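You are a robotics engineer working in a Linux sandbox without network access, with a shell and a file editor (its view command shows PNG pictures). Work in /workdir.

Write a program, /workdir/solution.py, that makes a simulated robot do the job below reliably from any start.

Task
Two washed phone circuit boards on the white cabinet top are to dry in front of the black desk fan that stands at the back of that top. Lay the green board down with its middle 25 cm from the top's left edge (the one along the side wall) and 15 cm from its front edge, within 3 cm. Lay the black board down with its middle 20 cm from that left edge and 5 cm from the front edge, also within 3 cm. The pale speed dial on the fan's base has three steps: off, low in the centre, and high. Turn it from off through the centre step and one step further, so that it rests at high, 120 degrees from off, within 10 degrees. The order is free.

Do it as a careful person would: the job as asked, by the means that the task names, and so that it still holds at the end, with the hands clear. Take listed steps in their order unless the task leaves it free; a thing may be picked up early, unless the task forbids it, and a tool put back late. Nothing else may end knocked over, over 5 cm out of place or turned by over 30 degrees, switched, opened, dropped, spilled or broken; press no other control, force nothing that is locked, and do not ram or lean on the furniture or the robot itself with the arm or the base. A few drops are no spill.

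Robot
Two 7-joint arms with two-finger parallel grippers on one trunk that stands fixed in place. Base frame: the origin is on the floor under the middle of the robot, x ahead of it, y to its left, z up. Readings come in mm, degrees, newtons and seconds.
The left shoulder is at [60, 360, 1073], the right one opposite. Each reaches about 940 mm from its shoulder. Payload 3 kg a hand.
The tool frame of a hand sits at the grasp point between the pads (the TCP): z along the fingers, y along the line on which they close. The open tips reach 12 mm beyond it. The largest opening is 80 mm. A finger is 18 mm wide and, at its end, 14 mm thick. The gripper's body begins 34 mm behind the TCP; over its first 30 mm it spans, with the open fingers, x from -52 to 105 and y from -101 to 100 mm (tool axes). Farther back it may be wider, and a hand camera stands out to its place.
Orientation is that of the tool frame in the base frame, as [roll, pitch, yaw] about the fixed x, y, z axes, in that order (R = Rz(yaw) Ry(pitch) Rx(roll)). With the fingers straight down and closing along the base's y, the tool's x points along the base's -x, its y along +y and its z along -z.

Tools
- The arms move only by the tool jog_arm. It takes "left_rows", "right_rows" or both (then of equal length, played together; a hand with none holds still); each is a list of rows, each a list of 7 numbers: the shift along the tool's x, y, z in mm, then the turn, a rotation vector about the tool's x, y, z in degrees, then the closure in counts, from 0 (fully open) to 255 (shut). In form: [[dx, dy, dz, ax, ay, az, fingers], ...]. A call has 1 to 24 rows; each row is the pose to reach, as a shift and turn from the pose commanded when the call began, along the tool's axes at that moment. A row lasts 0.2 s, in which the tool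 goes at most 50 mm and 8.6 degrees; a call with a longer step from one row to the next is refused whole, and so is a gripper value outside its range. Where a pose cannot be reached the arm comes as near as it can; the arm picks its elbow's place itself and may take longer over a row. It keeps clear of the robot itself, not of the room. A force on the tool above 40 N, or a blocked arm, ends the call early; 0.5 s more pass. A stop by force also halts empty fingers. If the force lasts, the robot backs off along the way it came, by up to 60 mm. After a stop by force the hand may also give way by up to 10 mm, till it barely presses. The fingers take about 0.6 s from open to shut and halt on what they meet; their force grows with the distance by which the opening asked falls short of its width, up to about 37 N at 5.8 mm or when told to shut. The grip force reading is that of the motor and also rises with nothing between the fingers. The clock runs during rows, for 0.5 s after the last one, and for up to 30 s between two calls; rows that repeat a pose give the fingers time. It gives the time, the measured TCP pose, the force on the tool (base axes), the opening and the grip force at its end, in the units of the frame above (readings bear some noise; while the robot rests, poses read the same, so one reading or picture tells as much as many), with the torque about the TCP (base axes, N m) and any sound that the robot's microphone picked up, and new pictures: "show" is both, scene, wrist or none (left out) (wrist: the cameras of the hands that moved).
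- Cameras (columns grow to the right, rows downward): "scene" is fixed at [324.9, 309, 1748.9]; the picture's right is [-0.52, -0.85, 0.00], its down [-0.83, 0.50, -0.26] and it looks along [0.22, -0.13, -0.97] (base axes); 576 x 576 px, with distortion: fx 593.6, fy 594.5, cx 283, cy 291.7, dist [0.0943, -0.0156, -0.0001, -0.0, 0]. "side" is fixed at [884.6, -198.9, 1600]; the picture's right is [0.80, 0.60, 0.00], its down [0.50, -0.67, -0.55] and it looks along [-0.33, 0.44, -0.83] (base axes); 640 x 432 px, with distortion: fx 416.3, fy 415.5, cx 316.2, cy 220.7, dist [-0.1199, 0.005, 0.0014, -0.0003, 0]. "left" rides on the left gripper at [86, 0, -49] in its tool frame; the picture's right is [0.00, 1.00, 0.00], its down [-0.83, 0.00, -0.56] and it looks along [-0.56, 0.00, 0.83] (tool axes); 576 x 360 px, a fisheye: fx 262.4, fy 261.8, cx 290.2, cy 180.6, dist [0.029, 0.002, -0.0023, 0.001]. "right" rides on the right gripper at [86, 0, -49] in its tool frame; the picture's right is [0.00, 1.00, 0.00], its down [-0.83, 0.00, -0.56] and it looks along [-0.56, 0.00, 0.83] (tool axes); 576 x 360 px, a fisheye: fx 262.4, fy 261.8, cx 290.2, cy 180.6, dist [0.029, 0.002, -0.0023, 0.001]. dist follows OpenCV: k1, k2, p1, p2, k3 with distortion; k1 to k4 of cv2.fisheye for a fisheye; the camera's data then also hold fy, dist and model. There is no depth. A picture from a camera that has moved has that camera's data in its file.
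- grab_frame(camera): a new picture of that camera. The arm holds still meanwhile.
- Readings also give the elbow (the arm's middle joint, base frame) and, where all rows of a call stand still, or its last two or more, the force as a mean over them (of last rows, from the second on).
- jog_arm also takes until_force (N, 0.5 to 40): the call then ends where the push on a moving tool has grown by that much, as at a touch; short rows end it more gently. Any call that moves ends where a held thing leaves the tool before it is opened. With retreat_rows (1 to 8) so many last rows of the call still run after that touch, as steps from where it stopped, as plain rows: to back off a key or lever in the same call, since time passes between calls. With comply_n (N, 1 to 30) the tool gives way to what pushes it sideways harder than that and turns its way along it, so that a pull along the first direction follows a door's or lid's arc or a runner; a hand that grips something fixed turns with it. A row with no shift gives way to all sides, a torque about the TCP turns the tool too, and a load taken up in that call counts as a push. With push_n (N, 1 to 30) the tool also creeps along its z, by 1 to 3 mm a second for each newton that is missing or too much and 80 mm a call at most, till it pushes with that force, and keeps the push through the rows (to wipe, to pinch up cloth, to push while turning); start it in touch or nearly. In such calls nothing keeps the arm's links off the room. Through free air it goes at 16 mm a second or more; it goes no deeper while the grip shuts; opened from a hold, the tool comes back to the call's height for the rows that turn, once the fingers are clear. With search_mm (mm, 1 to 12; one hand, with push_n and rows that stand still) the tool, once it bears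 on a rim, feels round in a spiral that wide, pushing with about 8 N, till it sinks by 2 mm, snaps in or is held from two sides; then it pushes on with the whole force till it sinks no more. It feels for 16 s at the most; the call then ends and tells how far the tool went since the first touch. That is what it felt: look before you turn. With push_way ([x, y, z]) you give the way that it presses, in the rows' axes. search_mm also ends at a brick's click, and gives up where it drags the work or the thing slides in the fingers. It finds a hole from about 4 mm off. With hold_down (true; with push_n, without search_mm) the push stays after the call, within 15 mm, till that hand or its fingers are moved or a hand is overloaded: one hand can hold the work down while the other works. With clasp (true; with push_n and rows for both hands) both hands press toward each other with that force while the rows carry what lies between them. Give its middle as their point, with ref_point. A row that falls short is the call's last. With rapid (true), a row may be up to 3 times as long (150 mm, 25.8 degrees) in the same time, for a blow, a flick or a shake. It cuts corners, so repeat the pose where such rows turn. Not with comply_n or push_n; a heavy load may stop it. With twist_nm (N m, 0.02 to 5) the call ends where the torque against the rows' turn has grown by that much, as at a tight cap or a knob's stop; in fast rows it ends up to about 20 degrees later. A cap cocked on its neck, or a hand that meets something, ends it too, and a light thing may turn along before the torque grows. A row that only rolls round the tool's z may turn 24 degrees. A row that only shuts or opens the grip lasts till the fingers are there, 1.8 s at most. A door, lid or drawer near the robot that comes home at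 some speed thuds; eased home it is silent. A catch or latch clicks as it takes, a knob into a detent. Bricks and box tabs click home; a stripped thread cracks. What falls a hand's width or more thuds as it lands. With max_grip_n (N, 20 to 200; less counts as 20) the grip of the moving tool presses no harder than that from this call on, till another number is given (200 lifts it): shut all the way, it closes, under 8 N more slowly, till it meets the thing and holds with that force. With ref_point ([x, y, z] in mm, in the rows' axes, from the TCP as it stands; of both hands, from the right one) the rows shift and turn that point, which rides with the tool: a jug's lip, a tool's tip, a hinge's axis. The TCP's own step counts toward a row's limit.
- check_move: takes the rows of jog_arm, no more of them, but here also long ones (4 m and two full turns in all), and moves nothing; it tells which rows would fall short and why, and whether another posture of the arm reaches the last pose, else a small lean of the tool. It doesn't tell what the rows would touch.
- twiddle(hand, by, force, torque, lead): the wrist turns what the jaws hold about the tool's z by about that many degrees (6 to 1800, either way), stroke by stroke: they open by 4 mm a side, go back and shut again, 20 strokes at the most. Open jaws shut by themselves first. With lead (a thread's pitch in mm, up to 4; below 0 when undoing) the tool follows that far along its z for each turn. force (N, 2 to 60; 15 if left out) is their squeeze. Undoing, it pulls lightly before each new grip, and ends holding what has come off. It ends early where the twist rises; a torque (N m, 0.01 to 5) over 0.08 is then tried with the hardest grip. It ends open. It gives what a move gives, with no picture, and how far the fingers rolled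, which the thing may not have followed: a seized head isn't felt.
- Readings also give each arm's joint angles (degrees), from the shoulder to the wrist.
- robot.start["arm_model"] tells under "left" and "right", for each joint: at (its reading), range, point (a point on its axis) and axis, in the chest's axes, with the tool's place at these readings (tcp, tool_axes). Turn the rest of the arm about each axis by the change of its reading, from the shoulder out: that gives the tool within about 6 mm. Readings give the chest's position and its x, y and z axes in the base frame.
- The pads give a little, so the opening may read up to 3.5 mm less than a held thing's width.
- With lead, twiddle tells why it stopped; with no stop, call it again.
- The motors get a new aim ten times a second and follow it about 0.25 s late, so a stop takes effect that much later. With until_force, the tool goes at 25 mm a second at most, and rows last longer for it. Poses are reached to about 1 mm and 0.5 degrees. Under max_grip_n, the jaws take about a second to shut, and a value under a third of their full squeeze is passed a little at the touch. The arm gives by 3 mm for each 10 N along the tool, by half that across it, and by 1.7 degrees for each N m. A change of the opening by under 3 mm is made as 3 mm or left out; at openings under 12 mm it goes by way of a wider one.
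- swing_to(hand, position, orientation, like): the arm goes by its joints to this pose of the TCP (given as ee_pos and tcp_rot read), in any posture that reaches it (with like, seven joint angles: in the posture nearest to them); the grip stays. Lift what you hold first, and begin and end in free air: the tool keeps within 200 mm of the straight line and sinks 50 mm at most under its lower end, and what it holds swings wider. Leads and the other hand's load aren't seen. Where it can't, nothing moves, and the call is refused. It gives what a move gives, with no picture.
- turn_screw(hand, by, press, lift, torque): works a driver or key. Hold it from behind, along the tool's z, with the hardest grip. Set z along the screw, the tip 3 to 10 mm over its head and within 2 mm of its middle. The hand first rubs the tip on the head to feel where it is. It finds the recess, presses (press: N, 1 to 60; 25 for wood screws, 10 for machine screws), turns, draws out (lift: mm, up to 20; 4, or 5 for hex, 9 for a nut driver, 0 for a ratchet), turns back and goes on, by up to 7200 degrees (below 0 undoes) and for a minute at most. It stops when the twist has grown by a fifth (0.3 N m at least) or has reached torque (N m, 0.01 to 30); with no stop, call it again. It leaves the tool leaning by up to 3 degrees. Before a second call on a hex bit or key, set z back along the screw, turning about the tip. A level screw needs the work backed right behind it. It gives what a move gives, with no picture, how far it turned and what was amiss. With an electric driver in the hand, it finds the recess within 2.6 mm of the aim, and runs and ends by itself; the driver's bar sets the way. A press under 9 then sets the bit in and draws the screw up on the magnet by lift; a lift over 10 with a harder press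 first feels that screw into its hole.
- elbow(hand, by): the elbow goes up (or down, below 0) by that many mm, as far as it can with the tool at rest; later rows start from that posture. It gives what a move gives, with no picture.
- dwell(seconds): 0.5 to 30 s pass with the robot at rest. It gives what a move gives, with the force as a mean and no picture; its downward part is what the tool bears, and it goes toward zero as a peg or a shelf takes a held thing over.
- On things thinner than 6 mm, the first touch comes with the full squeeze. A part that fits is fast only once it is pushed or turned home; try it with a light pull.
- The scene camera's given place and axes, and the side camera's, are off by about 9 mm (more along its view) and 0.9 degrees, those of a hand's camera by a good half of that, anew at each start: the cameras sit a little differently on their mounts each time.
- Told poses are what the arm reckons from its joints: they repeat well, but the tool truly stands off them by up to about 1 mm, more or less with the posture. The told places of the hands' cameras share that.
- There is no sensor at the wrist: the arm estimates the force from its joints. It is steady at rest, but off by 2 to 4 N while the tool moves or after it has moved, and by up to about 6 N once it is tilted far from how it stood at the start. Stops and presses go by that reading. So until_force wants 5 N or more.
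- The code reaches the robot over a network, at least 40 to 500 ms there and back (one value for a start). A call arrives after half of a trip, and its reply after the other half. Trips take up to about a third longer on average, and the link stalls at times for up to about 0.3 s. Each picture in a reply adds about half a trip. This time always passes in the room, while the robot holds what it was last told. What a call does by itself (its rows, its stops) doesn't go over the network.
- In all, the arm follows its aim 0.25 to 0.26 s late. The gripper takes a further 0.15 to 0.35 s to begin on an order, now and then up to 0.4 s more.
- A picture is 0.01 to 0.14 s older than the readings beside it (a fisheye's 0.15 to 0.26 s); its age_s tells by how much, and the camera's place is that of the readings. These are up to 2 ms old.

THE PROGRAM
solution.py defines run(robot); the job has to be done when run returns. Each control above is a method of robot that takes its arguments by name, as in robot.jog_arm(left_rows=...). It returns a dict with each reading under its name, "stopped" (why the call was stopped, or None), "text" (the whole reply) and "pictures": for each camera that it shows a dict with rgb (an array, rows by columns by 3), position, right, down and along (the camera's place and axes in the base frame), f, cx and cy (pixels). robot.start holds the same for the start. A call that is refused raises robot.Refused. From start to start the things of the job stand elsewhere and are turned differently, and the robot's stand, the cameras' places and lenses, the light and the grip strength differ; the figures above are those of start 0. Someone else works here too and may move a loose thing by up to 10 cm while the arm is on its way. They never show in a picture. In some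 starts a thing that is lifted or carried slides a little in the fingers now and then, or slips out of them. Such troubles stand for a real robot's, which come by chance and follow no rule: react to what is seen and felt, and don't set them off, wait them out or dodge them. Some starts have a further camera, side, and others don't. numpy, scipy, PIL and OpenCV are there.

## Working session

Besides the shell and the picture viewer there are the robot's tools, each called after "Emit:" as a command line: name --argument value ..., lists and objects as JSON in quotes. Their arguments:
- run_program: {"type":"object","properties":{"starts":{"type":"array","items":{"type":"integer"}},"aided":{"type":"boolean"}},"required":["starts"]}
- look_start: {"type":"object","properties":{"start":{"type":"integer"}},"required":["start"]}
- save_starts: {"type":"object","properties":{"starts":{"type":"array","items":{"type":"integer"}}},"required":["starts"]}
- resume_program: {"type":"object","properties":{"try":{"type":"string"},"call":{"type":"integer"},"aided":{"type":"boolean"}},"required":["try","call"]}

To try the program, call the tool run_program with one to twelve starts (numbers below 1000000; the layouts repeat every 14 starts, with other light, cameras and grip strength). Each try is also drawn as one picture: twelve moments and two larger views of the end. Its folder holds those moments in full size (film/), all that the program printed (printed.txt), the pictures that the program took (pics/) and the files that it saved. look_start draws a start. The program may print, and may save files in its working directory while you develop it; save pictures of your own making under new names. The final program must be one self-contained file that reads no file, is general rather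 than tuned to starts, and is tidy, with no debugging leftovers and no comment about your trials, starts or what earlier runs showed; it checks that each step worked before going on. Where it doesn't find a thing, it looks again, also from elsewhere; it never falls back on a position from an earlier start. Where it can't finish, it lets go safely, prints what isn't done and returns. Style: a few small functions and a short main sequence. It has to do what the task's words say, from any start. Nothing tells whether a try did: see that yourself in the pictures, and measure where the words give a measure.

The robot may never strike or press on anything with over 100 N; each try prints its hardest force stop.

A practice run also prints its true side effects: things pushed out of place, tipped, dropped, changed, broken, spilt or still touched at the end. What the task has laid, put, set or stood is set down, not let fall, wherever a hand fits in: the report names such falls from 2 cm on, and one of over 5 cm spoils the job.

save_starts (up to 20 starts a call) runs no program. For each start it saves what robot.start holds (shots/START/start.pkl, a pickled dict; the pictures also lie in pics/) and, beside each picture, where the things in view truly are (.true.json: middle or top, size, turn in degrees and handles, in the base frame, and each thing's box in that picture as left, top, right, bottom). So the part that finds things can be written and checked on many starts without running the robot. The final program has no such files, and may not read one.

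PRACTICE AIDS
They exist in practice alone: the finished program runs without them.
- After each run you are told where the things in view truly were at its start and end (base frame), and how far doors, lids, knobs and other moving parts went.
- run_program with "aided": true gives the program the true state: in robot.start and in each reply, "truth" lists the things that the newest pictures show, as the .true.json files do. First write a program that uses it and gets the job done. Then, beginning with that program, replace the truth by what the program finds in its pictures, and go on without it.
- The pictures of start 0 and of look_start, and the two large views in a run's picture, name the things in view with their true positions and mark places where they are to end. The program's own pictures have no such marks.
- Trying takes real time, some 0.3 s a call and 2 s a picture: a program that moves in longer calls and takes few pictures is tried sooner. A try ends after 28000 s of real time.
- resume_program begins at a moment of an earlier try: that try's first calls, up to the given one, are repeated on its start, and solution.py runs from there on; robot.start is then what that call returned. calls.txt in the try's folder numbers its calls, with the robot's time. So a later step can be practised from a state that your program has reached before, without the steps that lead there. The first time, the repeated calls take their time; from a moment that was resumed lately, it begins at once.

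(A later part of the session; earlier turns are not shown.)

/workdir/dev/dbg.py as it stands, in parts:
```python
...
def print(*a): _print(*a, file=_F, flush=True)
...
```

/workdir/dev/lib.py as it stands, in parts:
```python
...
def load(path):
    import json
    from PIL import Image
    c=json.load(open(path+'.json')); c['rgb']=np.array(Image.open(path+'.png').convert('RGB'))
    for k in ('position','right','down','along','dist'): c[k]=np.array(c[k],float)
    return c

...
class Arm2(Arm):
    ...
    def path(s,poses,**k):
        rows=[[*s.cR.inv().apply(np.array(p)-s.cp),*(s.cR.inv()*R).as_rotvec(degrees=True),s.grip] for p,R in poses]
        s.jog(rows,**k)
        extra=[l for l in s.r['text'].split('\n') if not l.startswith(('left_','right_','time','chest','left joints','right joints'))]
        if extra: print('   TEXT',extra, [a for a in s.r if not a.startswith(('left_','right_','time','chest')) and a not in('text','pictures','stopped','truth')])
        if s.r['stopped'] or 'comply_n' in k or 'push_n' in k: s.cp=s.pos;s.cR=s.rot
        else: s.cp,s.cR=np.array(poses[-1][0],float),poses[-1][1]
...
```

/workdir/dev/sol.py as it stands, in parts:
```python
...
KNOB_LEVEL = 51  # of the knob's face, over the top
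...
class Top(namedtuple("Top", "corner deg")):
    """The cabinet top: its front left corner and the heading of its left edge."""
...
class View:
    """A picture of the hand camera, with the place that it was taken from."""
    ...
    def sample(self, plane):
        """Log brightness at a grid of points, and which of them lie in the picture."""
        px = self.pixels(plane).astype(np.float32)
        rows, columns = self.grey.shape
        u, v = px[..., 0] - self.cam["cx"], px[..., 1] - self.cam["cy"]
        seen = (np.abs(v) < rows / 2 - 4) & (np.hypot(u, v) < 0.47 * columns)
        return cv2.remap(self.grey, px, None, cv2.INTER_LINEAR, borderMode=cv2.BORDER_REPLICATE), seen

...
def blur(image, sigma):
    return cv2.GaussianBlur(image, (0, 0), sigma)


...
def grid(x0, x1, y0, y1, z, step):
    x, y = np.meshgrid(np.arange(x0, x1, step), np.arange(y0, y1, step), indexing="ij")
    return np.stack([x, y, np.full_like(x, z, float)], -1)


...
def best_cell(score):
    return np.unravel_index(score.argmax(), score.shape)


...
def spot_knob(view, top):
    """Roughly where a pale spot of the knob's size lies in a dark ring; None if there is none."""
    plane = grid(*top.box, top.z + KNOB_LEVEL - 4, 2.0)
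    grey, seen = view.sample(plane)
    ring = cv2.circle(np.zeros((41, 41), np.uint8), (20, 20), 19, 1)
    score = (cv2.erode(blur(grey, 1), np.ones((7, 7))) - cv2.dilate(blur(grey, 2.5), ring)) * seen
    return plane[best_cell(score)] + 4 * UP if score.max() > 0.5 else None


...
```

Emit:
run_program --starts '[20,21,22,23,24,25,26]'

```text
start 20: the program ran to its end; ended at 388 s after 158 calls; force stops 0; side effects: none; picture: runs/017_start20/film.png
truly, at the start (base frame, mm): water-damaged green board middle [662.0, 131.0, 802.0], turned 178.0 degrees; spares cabinet top top [600.0, 190.0, 800.0], turned -90.0 degrees; water-damaged black board middle [540.0, 101.0, 802.0], turned 26.0 degrees; desk fan speed dial middle [787.0, 353.0, 847.0], turned to 0.0 degrees (shut 0.0, open 120.0); spray bottle trigger middle [567.0, 484.0, 1025.0], turned to -0.0 degrees (shut 0.0, open 20.0); flux remover spray middle [580.0, 450.0, 935.0], turned -70.0 degrees; clear beaker middle [545.0, -95.0, 853.0], turned -90.0 degrees; antistatic brush middle [468.0, -1.0, 804.0], turned -86.0 degrees; grey tool pot middle [650.0, -110.0, 840.0], turned -90.0 degrees; bath start key middle [679.0, -26.0, 850.0], slid to -0.0 (shut 0.0, open 2.0); bath lid middle [758.0, 0.0, 915.0], turned to -0.0 degrees (shut 0.0, open 105.0); blue opening pick middle [538.0, -215.0, 750.0], turned -81.0 degrees; desk fan vanes middle [815.0, 360.0, 1065.0], turned to 0.0 degrees (shut 0.0, open 180.0); blue opening pick middle [579.0, -214.0, 750.0], turned -100.0 degrees; ultrasonic bath middle [752.0, 0.0, 855.0], turned -90.0 degrees; blue opening pick middle [619.0, -214.0, 750.0], turned -95.0 degrees
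truly, at the end (base frame, mm): water-damaged green board middle [596.0, 282.0, 802.0], turned 145.0 degrees; spares cabinet top top [600.0, 190.0, 800.0], turned -90.0 degrees; water-damaged black board middle [495.0, 330.0, 802.0], turned 25.0 degrees; desk fan speed dial middle [787.0, 353.0, 847.0], turned to 120.0 degrees (shut 0.0, open 120.0); spray bottle trigger middle [567.0, 484.0, 1025.0], turned to -0.0 degrees (shut 0.0, open 20.0); desk fan vanes middle [815.0, 360.0, 1065.0], turned to 346051.3 degrees (shut 0.0, open 180.0); bath lid middle [758.0, 0.0, 915.0], turned to -0.0 degrees (shut 0.0, open 105.0); warmer switch middle [537.0, -436.0, 783.0], slid to -0.0 (shut 0.0, open 16.0); bath start key middle [679.0, -26.0, 850.0], slid to -0.0 (shut 0.0, open 2.0); clear beaker middle [545.0, -95.0, 853.0], turned -90.0 degrees; antistatic brush middle [468.0, -1.0, 804.0], turned -86.0 degrees; screen warmer middle [620.0, -370.0, 785.0], turned -90.0 degrees; blue opening pick middle [538.0, -215.0, 750.0], turned -81.0 degrees; flux remover spray middle [580.0, 450.0, 935.0], turned -70.0 degrees
truly, parts that move: desk fan speed dial turns from 0 (shut) to 120 (open) degrees: 0 at the start, 0 to 120 on the way, 120 at the end; spray bottle trigger turns from 0 (shut) to 20 (open) degrees: -0 at the start, -0 to -0 on the way, -0 at the end; bath start key slides from 0 (shut) to 2 (open) mm: -0 at the start, -0 to -0 on the way, -0 at the end; bath lid turns from 0 (shut) to 105 (open) degrees: -0 at the start, -0 to -0 on the way, -0 at the end; desk fan vanes turns from 0 (shut) to 180 (open) degrees: 0 at the start, 0 to 346051 on the way, 346051 at the end; warmer switch slides from 0 (shut) to 16 (open) mm: -0 at the start, -0 to -0 on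 the way, -0 at the end; batteries drawer slides from 0 (shut) to 340 (open) mm: 0 at the start, 0 to 0 on the way, 0 at the end; dial turns from 0 (shut) to 355 (open) degrees: 0 at the start, 0 to 0 on the way, 0 at the end
Looking again: the black board is no longer where it was.
Looking again: the dial was not seen.
Both boards are laid and the dial is at high.

start 21: the program ran to its end; ended at 280 s after 140 calls; force stops 0; side effects: none; picture: runs/017_start21/film.png
truly, at the start (base frame, mm): water-damaged green board middle [648.0, 173.0, 802.0], turned -94.0 degrees; spares cabinet top top [600.0, 190.0, 800.0], turned -90.0 degrees; water-damaged black board middle [544.0, 136.0, 802.0], turned 175.0 degrees; desk fan speed dial middle [787.0, 353.0, 847.0], turned to 0.0 degrees (shut 0.0, open 120.0); flux remover spray middle [580.0, 450.0, 935.0], turned -70.0 degrees; clear beaker middle [545.0, -95.0, 853.0], turned -90.0 degrees; antistatic brush middle [468.0, -1.0, 804.0], turned -86.0 degrees; bath start key middle [679.0, -26.0, 850.0], slid to -0.0 (shut 0.0, open 2.0); grey tool pot middle [650.0, -110.0, 840.0], turned -90.0 degrees; bath lid middle [758.0, 0.0, 915.0], turned to -0.0 degrees (shut 0.0, open 105.0); ultrasonic bath middle [752.0, 0.0, 855.0], turned -90.0 degrees; blue opening pick middle [538.0, -215.0, 750.0], turned -81.0 degrees; batteries drawer middle [614.0, 8.0, 677.0], slid to 0.0 (shut 0.0, open 340.0); blue opening pick middle [579.0, -214.0, 750.0], turned -100.0 degrees; desk fan vanes middle [815.0, 360.0, 1065.0], turned to 0.0 degrees (shut 0.0, open 180.0); blue opening pick middle [619.0, -214.0, 750.0], turned -95.0 degrees
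truly, at the end (base frame, mm): water-damaged green board middle [598.0, 284.0, 802.0], turned -124.0 degrees; spares cabinet top top [600.0, 190.0, 800.0], turned -90.0 degrees; water-damaged black board middle [496.0, 333.0, 802.0], turned -155.0 degrees; desk fan speed dial middle [787.0, 353.0, 847.0], turned to 120.0 degrees (shut 0.0, open 120.0); desk fan vanes middle [814.0, 360.0, 1065.0], turned to 243222.5 degrees (shut 0.0, open 180.0); spray bottle trigger middle [568.0, 484.0, 1025.0], turned to -0.0 degrees (shut 0.0, open 20.0); bath lid middle [758.0, 0.0, 915.0], turned to -0.0 degrees (shut 0.0, open 105.0); warmer switch middle [537.0, -436.0, 783.0], slid to -0.0 (shut 0.0, open 16.0); clear beaker middle [545.0, -95.0, 853.0], turned -90.0 degrees; bath start key middle [679.0, -26.0, 850.0], slid to -0.0 (shut 0.0, open 2.0); antistatic brush middle [468.0, -1.0, 804.0], turned -86.0 degrees; screen warmer middle [620.0, -370.0, 785.0], turned -90.0 degrees; flux remover spray middle [580.0, 450.0, 935.0], turned -70.0 degrees; blue opening pick middle [538.0, -215.0, 750.0], turned -81.0 degrees
truly, parts that move: desk fan speed dial turns from 0 (shut) to 120 (open) degrees: 0 at the start, 0 to 120 on the way, 120 at the end; bath start key slides from 0 (shut) to 2 (open) mm: -0 at the start, -0 to -0 on the way, -0 at the end; bath lid turns from 0 (shut) to 105 (open) degrees: -0 at the start, -0 to -0 on the way, -0 at the end; batteries drawer slides from 0 (shut) to 340 (open) mm: 0 at the start, 0 to 0 on the way, 0 at the end; desk fan vanes turns from 0 (shut) to 180 (open) degrees: 0 at the start, 0 to 243222 on the way, 243222 at the end; warmer switch slides from 0 (shut) to 16 (open) mm: -0 at the start, -0 to -0 on the way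, -0 at the end; spray bottle trigger turns from 0 (shut) to 20 (open) degrees: -0 at the start, -0 to -0 on the way, -0 at the end; dial turns from 0 (shut) to 355 (open) degrees: 0 at the start, 0 to 0 on the way, 0 at the end
Both boards are laid and the dial is at high.

start 22: the program ran to its end; ended at 361 s after 158 calls; force stops 0; side effects: none; picture: runs/017_start22/film.png
truly, at the start (base frame, mm): water-damaged green board middle [686.0, 110.0, 802.0], turned 20.0 degrees; spares cabinet top top [650.0, 190.0, 800.0], turned -90.0 degrees; water-damaged black board middle [549.0, 132.0, 802.0], turned -60.0 degrees; desk fan speed dial middle [837.0, 353.0, 847.0], turned to 0.0 degrees (shut 0.0, open 120.0); spray bottle trigger middle [618.0, 484.0, 1025.0], turned to -0.0 degrees (shut 0.0, open 20.0); flux remover spray middle [630.0, 450.0, 935.0], turned -70.0 degrees; clear beaker middle [595.0, -95.0, 853.0], turned -90.0 degrees; antistatic brush middle [518.0, -1.0, 804.0], turned -86.0 degrees; grey tool pot middle [700.0, -110.0, 840.0], turned -90.0 degrees; bath start key middle [729.0, -26.0, 850.0], slid to -0.0 (shut 0.0, open 2.0); blue opening pick middle [588.0, -215.0, 750.0], turned -81.0 degrees; blue opening pick middle [629.0, -214.0, 750.0], turned -100.0 degrees; bath lid middle [808.0, 0.0, 915.0], turned to -0.0 degrees (shut 0.0, open 105.0); desk fan vanes middle [865.0, 360.0, 1065.0], turned to 0.0 degrees (shut 0.0, open 180.0); blue opening pick middle [669.0, -214.0, 750.0], turned -95.0 degrees; ultrasonic bath middle [802.0, 0.0, 855.0], turned -90.0 degrees
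truly, at the end (base frame, mm): water-damaged green board middle [643.0, 281.0, 802.0], turned 45.0 degrees; spares cabinet top top [650.0, 190.0, 800.0], turned -90.0 degrees; water-damaged black board middle [543.0, 330.0, 802.0], turned 15.0 degrees; desk fan speed dial middle [837.0, 353.0, 847.0], turned to 120.0 degrees (shut 0.0, open 120.0); spray bottle trigger middle [618.0, 484.0, 1025.0], turned to -0.0 degrees (shut 0.0, open 20.0); desk fan vanes middle [864.0, 360.0, 1065.0], turned to 303881.8 degrees (shut 0.0, open 180.0); bath lid middle [808.0, 0.0, 915.0], turned to -0.0 degrees (shut 0.0, open 105.0); bath start key middle [729.0, -26.0, 850.0], slid to -0.0 (shut 0.0, open 2.0); clear beaker middle [595.0, -95.0, 853.0], turned -90.0 degrees; antistatic brush middle [518.0, -1.0, 804.0], turned -86.0 degrees; warmer switch middle [587.0, -436.0, 783.0], slid to -0.0 (shut 0.0, open 16.0); flux remover spray middle [630.0, 450.0, 935.0], turned -70.0 degrees
truly, parts that move: desk fan speed dial turns from 0 (shut) to 120 (open) degrees: 0 at the start, 0 to 120 on the way, 120 at the end; spray bottle trigger turns from 0 (shut) to 20 (open) degrees: -0 at the start, -0 to -0 on the way, -0 at the end; bath start key slides from 0 (shut) to 2 (open) mm: -0 at the start, -0 to -0 on the way, -0 at the end; bath lid turns from 0 (shut) to 105 (open) degrees: -0 at the start, -0 to -0 on the way, -0 at the end; desk fan vanes turns from 0 (shut) to 180 (open) degrees: 0 at the start, 0 to 303882 on the way, 303882 at the end; warmer switch slides from 0 (shut) to 16 (open) mm: -0 at the start, -0 to -0 on the way, -0 at the end; dial turns from 0 (shut) to 355 (open) degrees: 0 at the start, 0 to 0 on the way, 0 at the end; batteries drawer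 slides from 0 (shut) to 340 (open) mm: 0 at the start, 0 to 0 on the way, 0 at the end
Looking again: the black board is no longer where it was.
Looking again: the dial was not seen.
Both boards are laid and the dial is at high.

start 23: the program ran to its end; ended at 355 s after 155 calls; force stops 0; side effects: none; picture: runs/017_start23/film.png
truly, at the start (base frame, mm): water-damaged green board middle [607.0, 75.0, 802.0], turned 114.0 degrees; spares cabinet top top [600.0, 190.0, 800.0], turned -90.0 degrees; water-damaged black board middle [502.0, 113.0, 802.0], turned -145.0 degrees; desk fan speed dial middle [787.0, 353.0, 847.0], turned to 0.0 degrees (shut 0.0, open 120.0); spray bottle trigger middle [567.0, 484.0, 1025.0], turned to -0.0 degrees (shut 0.0, open 20.0); flux remover spray middle [580.0, 450.0, 935.0], turned -70.0 degrees; clear beaker middle [545.0, -95.0, 853.0], turned -90.0 degrees; antistatic brush middle [468.0, -1.0, 804.0], turned -86.0 degrees; grey tool pot middle [650.0, -110.0, 840.0], turned -90.0 degrees; bath start key middle [679.0, -26.0, 850.0], slid to -0.0 (shut 0.0, open 2.0); blue opening pick middle [538.0, -215.0, 750.0], turned -81.0 degrees; bath lid middle [758.0, 0.0, 915.0], turned to -0.0 degrees (shut 0.0, open 105.0); blue opening pick middle [579.0, -214.0, 750.0], turned -100.0 degrees; ultrasonic bath middle [752.0, 0.0, 855.0], turned -90.0 degrees; blue opening pick middle [619.0, -214.0, 750.0], turned -95.0 degrees; desk fan vanes middle [815.0, 360.0, 1065.0], turned to 0.0 degrees (shut 0.0, open 180.0)
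truly, at the end (base frame, mm): water-damaged green board middle [594.0, 281.0, 802.0], turned -135.0 degrees; spares cabinet top top [600.0, 190.0, 800.0], turned -90.0 degrees; water-damaged black board middle [497.0, 333.0, 802.0], turned -145.0 degrees; desk fan speed dial middle [787.0, 353.0, 847.0], turned to 120.0 degrees (shut 0.0, open 120.0); spray bottle trigger middle [567.0, 484.0, 1025.0], turned to -0.0 degrees (shut 0.0, open 20.0); desk fan vanes middle [815.0, 360.0, 1065.0], turned to 300536.0 degrees (shut 0.0, open 180.0); bath lid middle [758.0, 0.0, 915.0], turned to -0.0 degrees (shut 0.0, open 105.0); warmer switch middle [537.0, -436.0, 783.0], slid to -0.0 (shut 0.0, open 16.0); bath start key middle [679.0, -26.0, 850.0], slid to -0.0 (shut 0.0, open 2.0); clear beaker middle [545.0, -95.0, 853.0], turned -90.0 degrees; antistatic brush middle [468.0, -1.0, 804.0], turned -86.0 degrees; screen warmer middle [620.0, -370.0, 785.0], turned -90.0 degrees; flux remover spray middle [580.0, 450.0, 935.0], turned -70.0 degrees; blue opening pick middle [538.0, -215.0, 750.0], turned -81.0 degrees; ultrasonic bath middle [752.0, 0.0, 855.0], turned -90.0 degrees
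truly, parts that move: desk fan speed dial turns from 0 (shut) to 120 (open) degrees: 0 at the start, 0 to 120 on the way, 120 at the end; spray bottle trigger turns from 0 (shut) to 20 (open) degrees: -0 at the start, -0 to -0 on the way, -0 at the end; bath start key slides from 0 (shut) to 2 (open) mm: -0 at the start, -0 to -0 on the way, -0 at the end; bath lid turns from 0 (shut) to 105 (open) degrees: -0 at the start, -0 to -0 on the way, -0 at the end; desk fan vanes turns from 0 (shut) to 180 (open) degrees: 0 at the start, 0 to 300536 on the way, 300536 at the end; warmer switch slides from 0 (shut) to 16 (open) mm: -0 at the start, -0 to -0 on the way, -0 at the end; batteries drawer slides from 0 (shut) to 340 (open) mm: 0 at the start, 0 to 0 on the way, 0 at the end; dial turns from 0 (shut) to 355 (open) degrees: 0 at the start, 0 to 0 on the way, 0 at the end
Looking again: the black board is no longer where it was.
Both boards are laid and the dial is at high.

start 24: the program ran to its end; ended at 321 s after 155 calls; force stops 0; side effects: none; picture: runs/017_start24/film.png
truly, at the start (base frame, mm): water-damaged green board middle [653.0, 126.0, 802.0], turned 56.0 degrees; spares cabinet top top [600.0, 190.0, 800.0], turned -90.0 degrees; water-damaged black board middle [555.0, 129.0, 802.0], turned 55.0 degrees; desk fan speed dial middle [787.0, 353.0, 847.0], turned to 0.0 degrees (shut 0.0, open 120.0); clear beaker middle [545.0, -95.0, 853.0], turned -90.0 degrees; antistatic brush middle [468.0, -1.0, 804.0], turned -86.0 degrees; spray bottle trigger middle [567.0, 484.0, 1025.0], turned to -0.0 degrees (shut 0.0, open 20.0); grey tool pot middle [650.0, -110.0, 840.0], turned -90.0 degrees; bath start key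 middle [679.0, -26.0, 850.0], slid to -0.0 (shut 0.0, open 2.0); flux remover spray middle [580.0, 450.0, 935.0], turned -70.0 degrees; bath lid middle [758.0, 0.0, 915.0], turned to -0.0 degrees (shut 0.0, open 105.0); blue opening pick middle [538.0, -215.0, 750.0], turned -81.0 degrees; blue opening pick middle [579.0, -214.0, 750.0], turned -100.0 degrees; ultrasonic bath middle [752.0, 0.0, 855.0], turned -90.0 degrees; blue opening pick middle [619.0, -214.0, 750.0], turned -95.0 degrees; batteries drawer middle [614.0, 8.0, 677.0], slid to 0.0 (shut 0.0, open 340.0)
truly, at the end (base frame, mm): water-damaged green board middle [596.0, 280.0, 802.0], turned 145.0 degrees; spares cabinet top top [600.0, 190.0, 800.0], turned -90.0 degrees; water-damaged black board middle [496.0, 330.0, 802.0], turned 55.0 degrees; desk fan speed dial middle [787.0, 353.0, 847.0], turned to 120.0 degrees (shut 0.0, open 120.0); spray bottle trigger middle [567.0, 484.0, 1025.0], turned to -0.0 degrees (shut 0.0, open 20.0); desk fan vanes middle [815.0, 360.0, 1065.0], turned to 259633.7 degrees (shut 0.0, open 180.0); bath lid middle [758.0, 0.0, 915.0], turned to -0.0 degrees (shut 0.0, open 105.0); warmer switch middle [537.0, -436.0, 783.0], slid to -0.0 (shut 0.0, open 16.0); bath start key middle [679.0, -26.0, 850.0], slid to -0.0 (shut 0.0, open 2.0); clear beaker middle [545.0, -95.0, 853.0], turned -90.0 degrees; antistatic brush middle [468.0, -1.0, 804.0], turned -86.0 degrees; screen warmer middle [620.0, -370.0, 785.0], turned -90.0 degrees; blue opening pick middle [538.0, -215.0, 750.0], turned -81.0 degrees; flux remover spray middle [580.0, 450.0, 935.0], turned -70.0 degrees; ultrasonic bath middle [752.0, 0.0, 855.0], turned -90.0 degrees
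truly, parts that move: desk fan speed dial turns from 0 (shut) to 120 (open) degrees: 0 at the start, 0 to 120 on the way, 120 at the end; spray bottle trigger turns from 0 (shut) to 20 (open) degrees: -0 at the start, -0 to -0 on the way, -0 at the end; bath start key slides from 0 (shut) to 2 (open) mm: -0 at the start, -0 to -0 on the way, -0 at the end; bath lid turns from 0 (shut) to 105 (open) degrees: -0 at the start, -0 to -0 on the way, -0 at the end; batteries drawer slides from 0 (shut) to 340 (open) mm: 0 at the start, 0 to 0 on the way, 0 at the end; warmer switch slides from 0 (shut) to 16 (open) mm: -0 at the start, -0 to -0 on the way, -0 at the end; desk fan vanes turns from 0 (shut) to 180 (open) degrees: 0 at the start, 0 to 259634 on the way, 259634 at the end; dial turns from 0 (shut) to 355 (open) degrees: 0 at the start, 0 to 0 on the way, 0 at the end
Looking again: the black board is no longer where it was.
Both boards are laid and the dial is at high.

start 25: the program ran to its end; ended at 300 s after 140 calls; force stops 0; side effects: none; picture: runs/017_start25/film.png
truly, at the start (base frame, mm): water-damaged green board middle [619.0, 120.0, 802.0], turned -90.0 degrees; spares cabinet top top [600.0, 190.0, 800.0], turned -90.0 degrees; water-damaged black board middle [549.0, 89.0, 802.0], turned 121.0 degrees; desk fan speed dial middle [787.0, 353.0, 847.0], turned to 0.0 degrees (shut 0.0, open 120.0); spray bottle trigger middle [567.0, 484.0, 1025.0], turned to -0.0 degrees (shut 0.0, open 20.0); bath lid middle [758.0, 0.0, 915.0], turned to -0.0 degrees (shut 0.0, open 105.0); bath start key middle [679.0, -26.0, 850.0], slid to -0.0 (shut 0.0, open 2.0); grey tool pot middle [650.0, -110.0, 840.0], turned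 -90.0 degrees; flux remover spray middle [580.0, 450.0, 935.0], turned -70.0 degrees; clear beaker middle [545.0, -95.0, 853.0], turned -90.0 degrees; ultrasonic bath middle [752.0, 0.0, 855.0], turned -90.0 degrees; antistatic brush middle [468.0, -1.0, 804.0], turned -86.0 degrees; blue opening pick middle [619.0, -214.0, 750.0], turned -95.0 degrees; blue opening pick middle [579.0, -214.0, 750.0], turned -100.0 degrees; blue opening pick middle [538.0, -215.0, 750.0], turned -81.0 degrees; yellow microfibre cloth middle [774.0, 182.0, 801.0], its own corners [[701.0, 252.0, 804.0], [705.0, 115.0, 801.0], [842.0, 115.0, 804.0], [839.0, 252.0, 801.0]], 100% lying open
truly, at the end (base frame, mm): water-damaged green board middle [597.0, 282.0, 802.0], turned -45.0 degrees; spares cabinet top top [600.0, 190.0, 800.0], turned -90.0 degrees; water-damaged black board middle [496.0, 333.0, 802.0], turned -165.0 degrees; desk fan speed dial middle [787.0, 353.0, 847.0], turned to 120.0 degrees (shut 0.0, open 120.0); spray bottle trigger middle [567.0, 484.0, 1025.0], turned to -0.0 degrees (shut 0.0, open 20.0); desk fan vanes middle [814.0, 360.0, 1065.0], turned to 265490.1 degrees (shut 0.0, open 180.0); bath lid middle [758.0, 0.0, 915.0], turned to -0.0 degrees (shut 0.0, open 105.0); warmer switch middle [537.0, -436.0, 783.0], slid to -0.0 (shut 0.0, open 16.0); bath start key middle [679.0, -26.0, 850.0], slid to -0.0 (shut 0.0, open 2.0); clear beaker middle [545.0, -95.0, 853.0], turned -90.0 degrees; antistatic brush middle [468.0, -1.0, 804.0], turned -86.0 degrees; screen warmer middle [620.0, -370.0, 785.0], turned -90.0 degrees; flux remover spray middle [580.0, 450.0, 935.0], turned -70.0 degrees; blue opening pick middle [538.0, -215.0, 750.0], turned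 -81.0 degrees; ultrasonic bath middle [752.0, 0.0, 855.0], turned -90.0 degrees
truly, parts that move: desk fan speed dial turns from 0 (shut) to 120 (open) degrees: 0 at the start, 0 to 120 on the way, 120 at the end; spray bottle trigger turns from 0 (shut) to 20 (open) degrees: -0 at the start, -0 to -0 on the way, -0 at the end; bath lid turns from 0 (shut) to 105 (open) degrees: -0 at the start, -0 to -0 on the way, -0 at the end; bath start key slides from 0 (shut) to 2 (open) mm: -0 at the start, -0 to -0 on the way, -0 at the end; desk fan vanes turns from 0 (shut) to 180 (open) degrees: 0 at the start, 0 to 265490 on the way, 265490 at the end; warmer switch slides from 0 (shut) to 16 (open) mm: -0 at the start, -0 to -0 on the way, -0 at the end; batteries drawer slides from 0 (shut) to 340 (open) mm: 0 at the start, 0 to 0 on the way, 0 at the end; dial turns from 0 (shut) to 355 (open) degrees: 0 at the start, 0 to 0 on the way, 0 at the end
Both boards are laid and the dial is at high.

start 26: the program ran to its end; ended at 269 s after 140 calls; force stops 0; side effects: none; picture: runs/017_start26/film.png
truly, at the start (base frame, mm): water-damaged green board middle [660.0, 153.0, 802.0], turned 18.0 degrees; spares cabinet top top [600.0, 190.0, 800.0], turned -90.0 degrees; water-damaged black board middle [536.0, 145.0, 802.0], turned 173.0 degrees; desk fan speed dial middle [787.0, 353.0, 847.0], turned to 0.0 degrees (shut 0.0, open 120.0); bath lid middle [758.0, 0.0, 915.0], turned to -0.0 degrees (shut 0.0, open 105.0); bath start key middle [679.0, -26.0, 850.0], slid to -0.0 (shut 0.0, open 2.0); clear beaker middle [545.0, -95.0, 853.0], turned -90.0 degrees; spray bottle trigger middle [567.0, 484.0, 1025.0], turned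 to -0.0 degrees (shut 0.0, open 20.0); grey tool pot middle [650.0, -110.0, 840.0], turned -90.0 degrees; ultrasonic bath middle [752.0, 0.0, 855.0], turned -90.0 degrees; flux remover spray middle [580.0, 450.0, 935.0], turned -70.0 degrees; antistatic brush middle [468.0, -1.0, 804.0], turned -86.0 degrees; blue opening pick middle [619.0, -214.0, 750.0], turned -95.0 degrees; blue opening pick middle [579.0, -214.0, 750.0], turned -100.0 degrees; blue opening pick middle [538.0, -215.0, 750.0], turned -81.0 degrees; yellow microfibre cloth middle [774.0, 182.0, 801.0], its own corners [[701.0, 252.0, 804.0], [705.0, 115.0, 801.0], [842.0, 115.0, 804.0], [839.0, 252.0, 801.0]], 100% lying open
truly, at the end (base frame, mm): water-damaged green board middle [597.0, 282.0, 802.0], turned 45.0 degrees; spares cabinet top top [600.0, 190.0, 800.0], turned -90.0 degrees; water-damaged black board middle [495.0, 332.0, 802.0], turned -165.0 degrees; desk fan speed dial middle [787.0, 353.0, 847.0], turned to 120.0 degrees (shut 0.0, open 120.0); spray bottle trigger middle [567.0, 484.0, 1025.0], turned to -0.0 degrees (shut 0.0, open 20.0); desk fan vanes middle [814.0, 360.0, 1065.0], turned to 236597.5 degrees (shut 0.0, open 180.0); bath lid middle [758.0, 0.0, 915.0], turned to -0.0 degrees (shut 0.0, open 105.0); warmer switch middle [537.0, -436.0, 783.0], slid to -0.0 (shut 0.0, open 16.0); bath start key middle [679.0, -26.0, 850.0], slid to -0.0 (shut 0.0, open 2.0); clear beaker middle [545.0, -95.0, 853.0], turned -90.0 degrees; antistatic brush middle [468.0, -1.0, 804.0], turned -86.0 degrees; screen warmer middle [620.0, -370.0, 785.0], turned -90.0 degrees; flux remover spray middle [580.0, 450.0, 935.0], turned -70.0 degrees; blue opening pick middle [538.0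, -215.0, 750.0], turned -81.0 degrees; ultrasonic bath middle [752.0, 0.0, 855.0], turned -90.0 degrees
truly, parts that move: desk fan speed dial turns from 0 (shut) to 120 (open) degrees: 0 at the start, 0 to 120 on the way, 120 at the end; bath lid turns from 0 (shut) to 105 (open) degrees: -0 at the start, -0 to -0 on the way, -0 at the end; bath start key slides from 0 (shut) to 2 (open) mm: -0 at the start, -0 to -0 on the way, -0 at the end; spray bottle trigger turns from 0 (shut) to 20 (open) degrees: -0 at the start, -0 to -0 on the way, -0 at the end; warmer switch slides from 0 (shut) to 16 (open) mm: -0 at the start, -0 to -0 on the way, -0 at the end; desk fan vanes turns from 0 (shut) to 180 (open) degrees: 0 at the start, 0 to 236598 on the way, 236598 at the end; batteries drawer slides from 0 (shut) to 340 (open) mm: 0 at the start, 0 to 0 on the way, 0 at the end; dial turns from 0 (shut) to 355 (open) degrees: 0 at the start, 0 to 0 on the way, 0 at the end
Both boards are laid and the dial is at high.
```

```bash
cd /workdir; cp solution.py dev/sol_v1.py; cat > dev/e13.py <<'E'
import sys,glob,json; sys.path.insert(0,'dev')
from lib import load
from sol import *
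DX={3:100,4:50,8:50}
def knob_views(run):
    out=[]
    for f in sorted(glob.glob(run+'/pics/*_left.png'))[1:]:
        j=json.load(open(f[:-4]+'.json')); 
        p=np.array(j['position']); a=np.array(j['along'])
        if abs(p[2]-1149)<4 and abs(a[1])<.05 and p[1]>140 and abs(a[0]-.56)<.05 and p[1]>165: out.append((f,View(load(f[:-4]),Rot.identity(),np.zeros(6))))
    return out
def score(view,top):
    plane = grid(*top.box, top.z + KNOB_LEVEL - 4, 2.0)
    grey, seen = view.sample(plane)
    ring = cv2.circle(np.zeros((41, 41), np.uint8), (20, 20), 19, 1)
    return plane,(cv2.erode(blur(grey, 1), np.ones((7, 7))) - cv2.dilate(blur(grey, 2.5), ring)) * seen,grey
if __name__=='__main__':
  ims=[]
  for run in sorted(glob.glob('runs/01[12467]_start*')):
    dx=DX.get(int(run.split('start')[1])%14,0); top=Top(np.array([450+dx,530,799.]),0); o=[]
    for f,v in knob_views(run):
        plane,s,g=score(v,top); near=np.hypot(plane[...,0]-795-dx,plane[...,1]-353)<35
        o.append('%.2f/%.2f'%(s[near].max(),s[~near].max()))
        if s[near].max()<0.6: i,j=best_cell(s*near); ims.append(cv2.resize(np.clip(np.exp(g[i-45:i+45,j-45:j+45])-12,0,255).astype(np.uint8)[::-1,::-1],None,fx=2.5,fy=2.5))
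    print(run[5:],*o,end='; ')
  cv2.imwrite('dev/o.png',np.hstack(ims[:6]))
E
python3 dev/e13.py
```

```text
011_start1 0.96/0.46 0.67/0.16; 011_start2 1.03/0.09 0.55/0.16 0.94/0.36; 011_start3; 011_start4 0.93/0.38 0.52/0.25; 011_start5 1.00/0.22 0.71/0.19; 012_start3 1.08/0.35 0.74/0.32; 012_start4 0.96/0.41 0.51/0.33; 012_start6 1.11/0.16 0.51/0.38; 012_start7 1.00/0.12 0.73/0.20; 012_start8 1.08/0.23 0.72/0.46; 014_start10 1.01/0.16 0.74/0.16; 014_start11 0.97/0.41 0.55/0.26; 014_start12 1.02/0.29 0.58/0.13; 014_start13 1.05/0.38 0.68/0.12; 014_start9 1.06/0.10 0.59/0.24; 016_start0 0.99/0.14 0.75/0.17; 016_start10 1.03/0.15 0.70/0.16; 016_start17 1.00/0.27 0.64/0.26; 016_start9 0.97/0.37 0.65/0.37; 017_start20 1.04/0.22 0.48/0.17 0.94/0.16; 017_start21 1.05/0.20 0.58/0.15; 017_start22 1.10/0.15 0.52/0.52 1.05/0.41; 017_start23 0.96/0.26 0.64/0.17; 017_start24 1.03/0.27 0.65/0.20; 017_start25 1.03/0.14 0.74/0.19; 017_start26 1.15/0.16 0.68/0.28; 
```

View /workdir/dev/o.png

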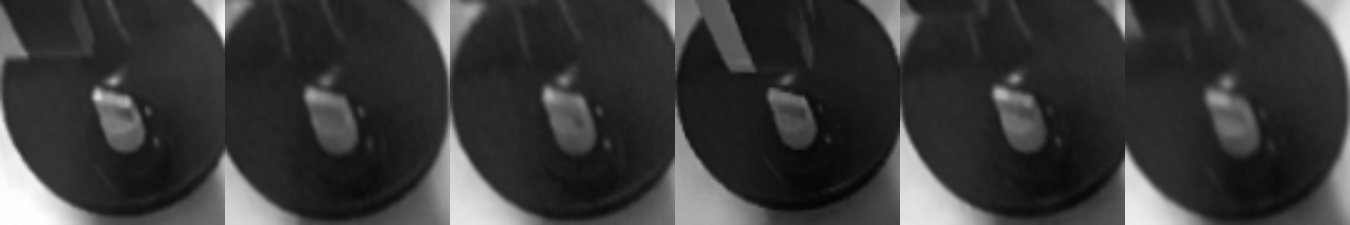

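```bash
cd /workdir && cat > dev/e14.py <<'E'
import sys; sys.path.insert(0,'dev')
from e13 import *
R={}
ring = cv2.circle(np.zeros((41, 41), np.uint8), (20, 20), 19, 1)
for run in sorted(glob.glob('runs/01[12467]_start*')):
    dx=DX.get(int(run.split('start')[1])%14,0); top=Top(np.array([450+dx,530,799.]),0)
    for f,v in knob_views(run):
        plane = grid(*top.box, top.z + KNOB_LEVEL - 4, 2.0); grey, seen = v.sample(plane)
        near=np.hypot(plane[...,0]-795-dx,plane[...,1]-353)<35
        er=cv2.erode(blur(grey,1),np.ones((7,7))); 
        ringmean=cv2.filter2D(grey,-1,ring/ring.sum())
        for a,A in (('erode',er),('blur3',blur(grey,3)),('blur5',blur(grey,5))):
            for b,B in (('max2.5',cv2.dilate(blur(grey,2.5),ring)),('max4',cv2.dilate(blur(grey,4),ring)),('mix',(cv2.dilate(blur(grey,2.5),ring)+ringmean)/2)):
                s=(A-B)*seen; k=best_cell(s*~near)
                R.setdefault((a,b),[]).append((s[near].max(),s[~near].max(),plane[k][0]-dx,plane[k][1]))
for k,r in R.items():
    r=np.array(r); print(k,'true min %.2f  false max %.2f  min gap %.2f'%(r[:,0].min(),r[:,1].max(),(r[:,0]-r[:,1]).min()), 'worst false at',r[np.argsort(-r[:,1])[:3],2:].astype(int).tolist())
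E
python3 dev/e14.py
```

```text
('erode', 'max2.5') true min 0.48  false max 0.52  min gap -0.00 worst false at [[928, -58], [928, 352], [730, -170]]
('erode', 'max4') true min 0.47  false max 0.55  min gap 0.01 worst false at [[928, -58], [928, 354], [914, -78]]
('erode', 'mix') true min 0.57  false max 0.62  min gap -0.01 worst false at [[928, -62], [728, -170], [920, 124]]
('blur3', 'max2.5') true min 0.64  false max 0.52  min gap 0.13 worst false at [[928, -58], [916, -72], [916, -72]]
('blur3', 'max4') true min 0.64  false max 0.56  min gap 0.09 worst false at [[928, -58], [916, -66], [914, -76]]
('blur3', 'mix') true min 0.73  false max 0.63  min gap 0.20 worst false at [[928, -62], [860, 456], [916, -72]]
('blur5', 'max2.5') true min 0.50  false max 0.41  min gap 0.18 worst false at [[916, -74], [928, -60], [928, 356]]
('blur5', 'max4') true min 0.51  false max 0.45  min gap 0.14 worst false at [[914, -76], [928, 358], [928, -58]]
('blur5', 'mix') true min 0.60  false max 0.53  min gap 0.20 worst false at [[868, 464], [860, 456], [872, 462]]
```

```bash
cd /workdir && sed -i "s/('blur5',blur(grey,5))/('blur4',blur(grey,4))/" dev/e14.py && python3 dev/e14.py | grep "'blur4', 'max2.5'"; python3 - <<'E'
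p='dev/sol.py'; s=open(p).read()
a="score = (cv2.erode(blur(grey, 1), np.ones((7, 7))) - cv2.dilate(blur(grey, 2.5), ring)) * seen"
assert s.count(a)==1
s=s.replace(a,"score = (blur(grey, 4) - cv2.dilate(blur(grey, 2.5), ring)) * seen")
open(p,'w').write(s)
E
cp dev/sol.py solution.py; python3 - <<'E'
import sys; sys.path.insert(0,'dev')
from e13 import *
out=[]
for run in sorted(glob.glob('runs/01[12467]_start*')):
    dx=DX.get(int(run.split('start')[1])%14,0); top=Top(np.array([450+dx,530,799.]),0)
    for f,v in knob_views(run):
        k=spot_knob(v,top); out.append([np.nan]*2 if k is None else k[:2]-[787+dx,353])
out=np.array(out); print(len(out),'missed',np.isnan(out[:,0]).sum(),'offset range',np.nanmin(out,0),np.nanmax(out,0))
E
```

```text
('blur4', 'max2.5') true min 0.59  false max 0.44  min gap 0.20 worst false at [[928, -58], [916, -74], [916, -70]]
53 missed 0 offset range [-5. -7.] [17.  9.]
```

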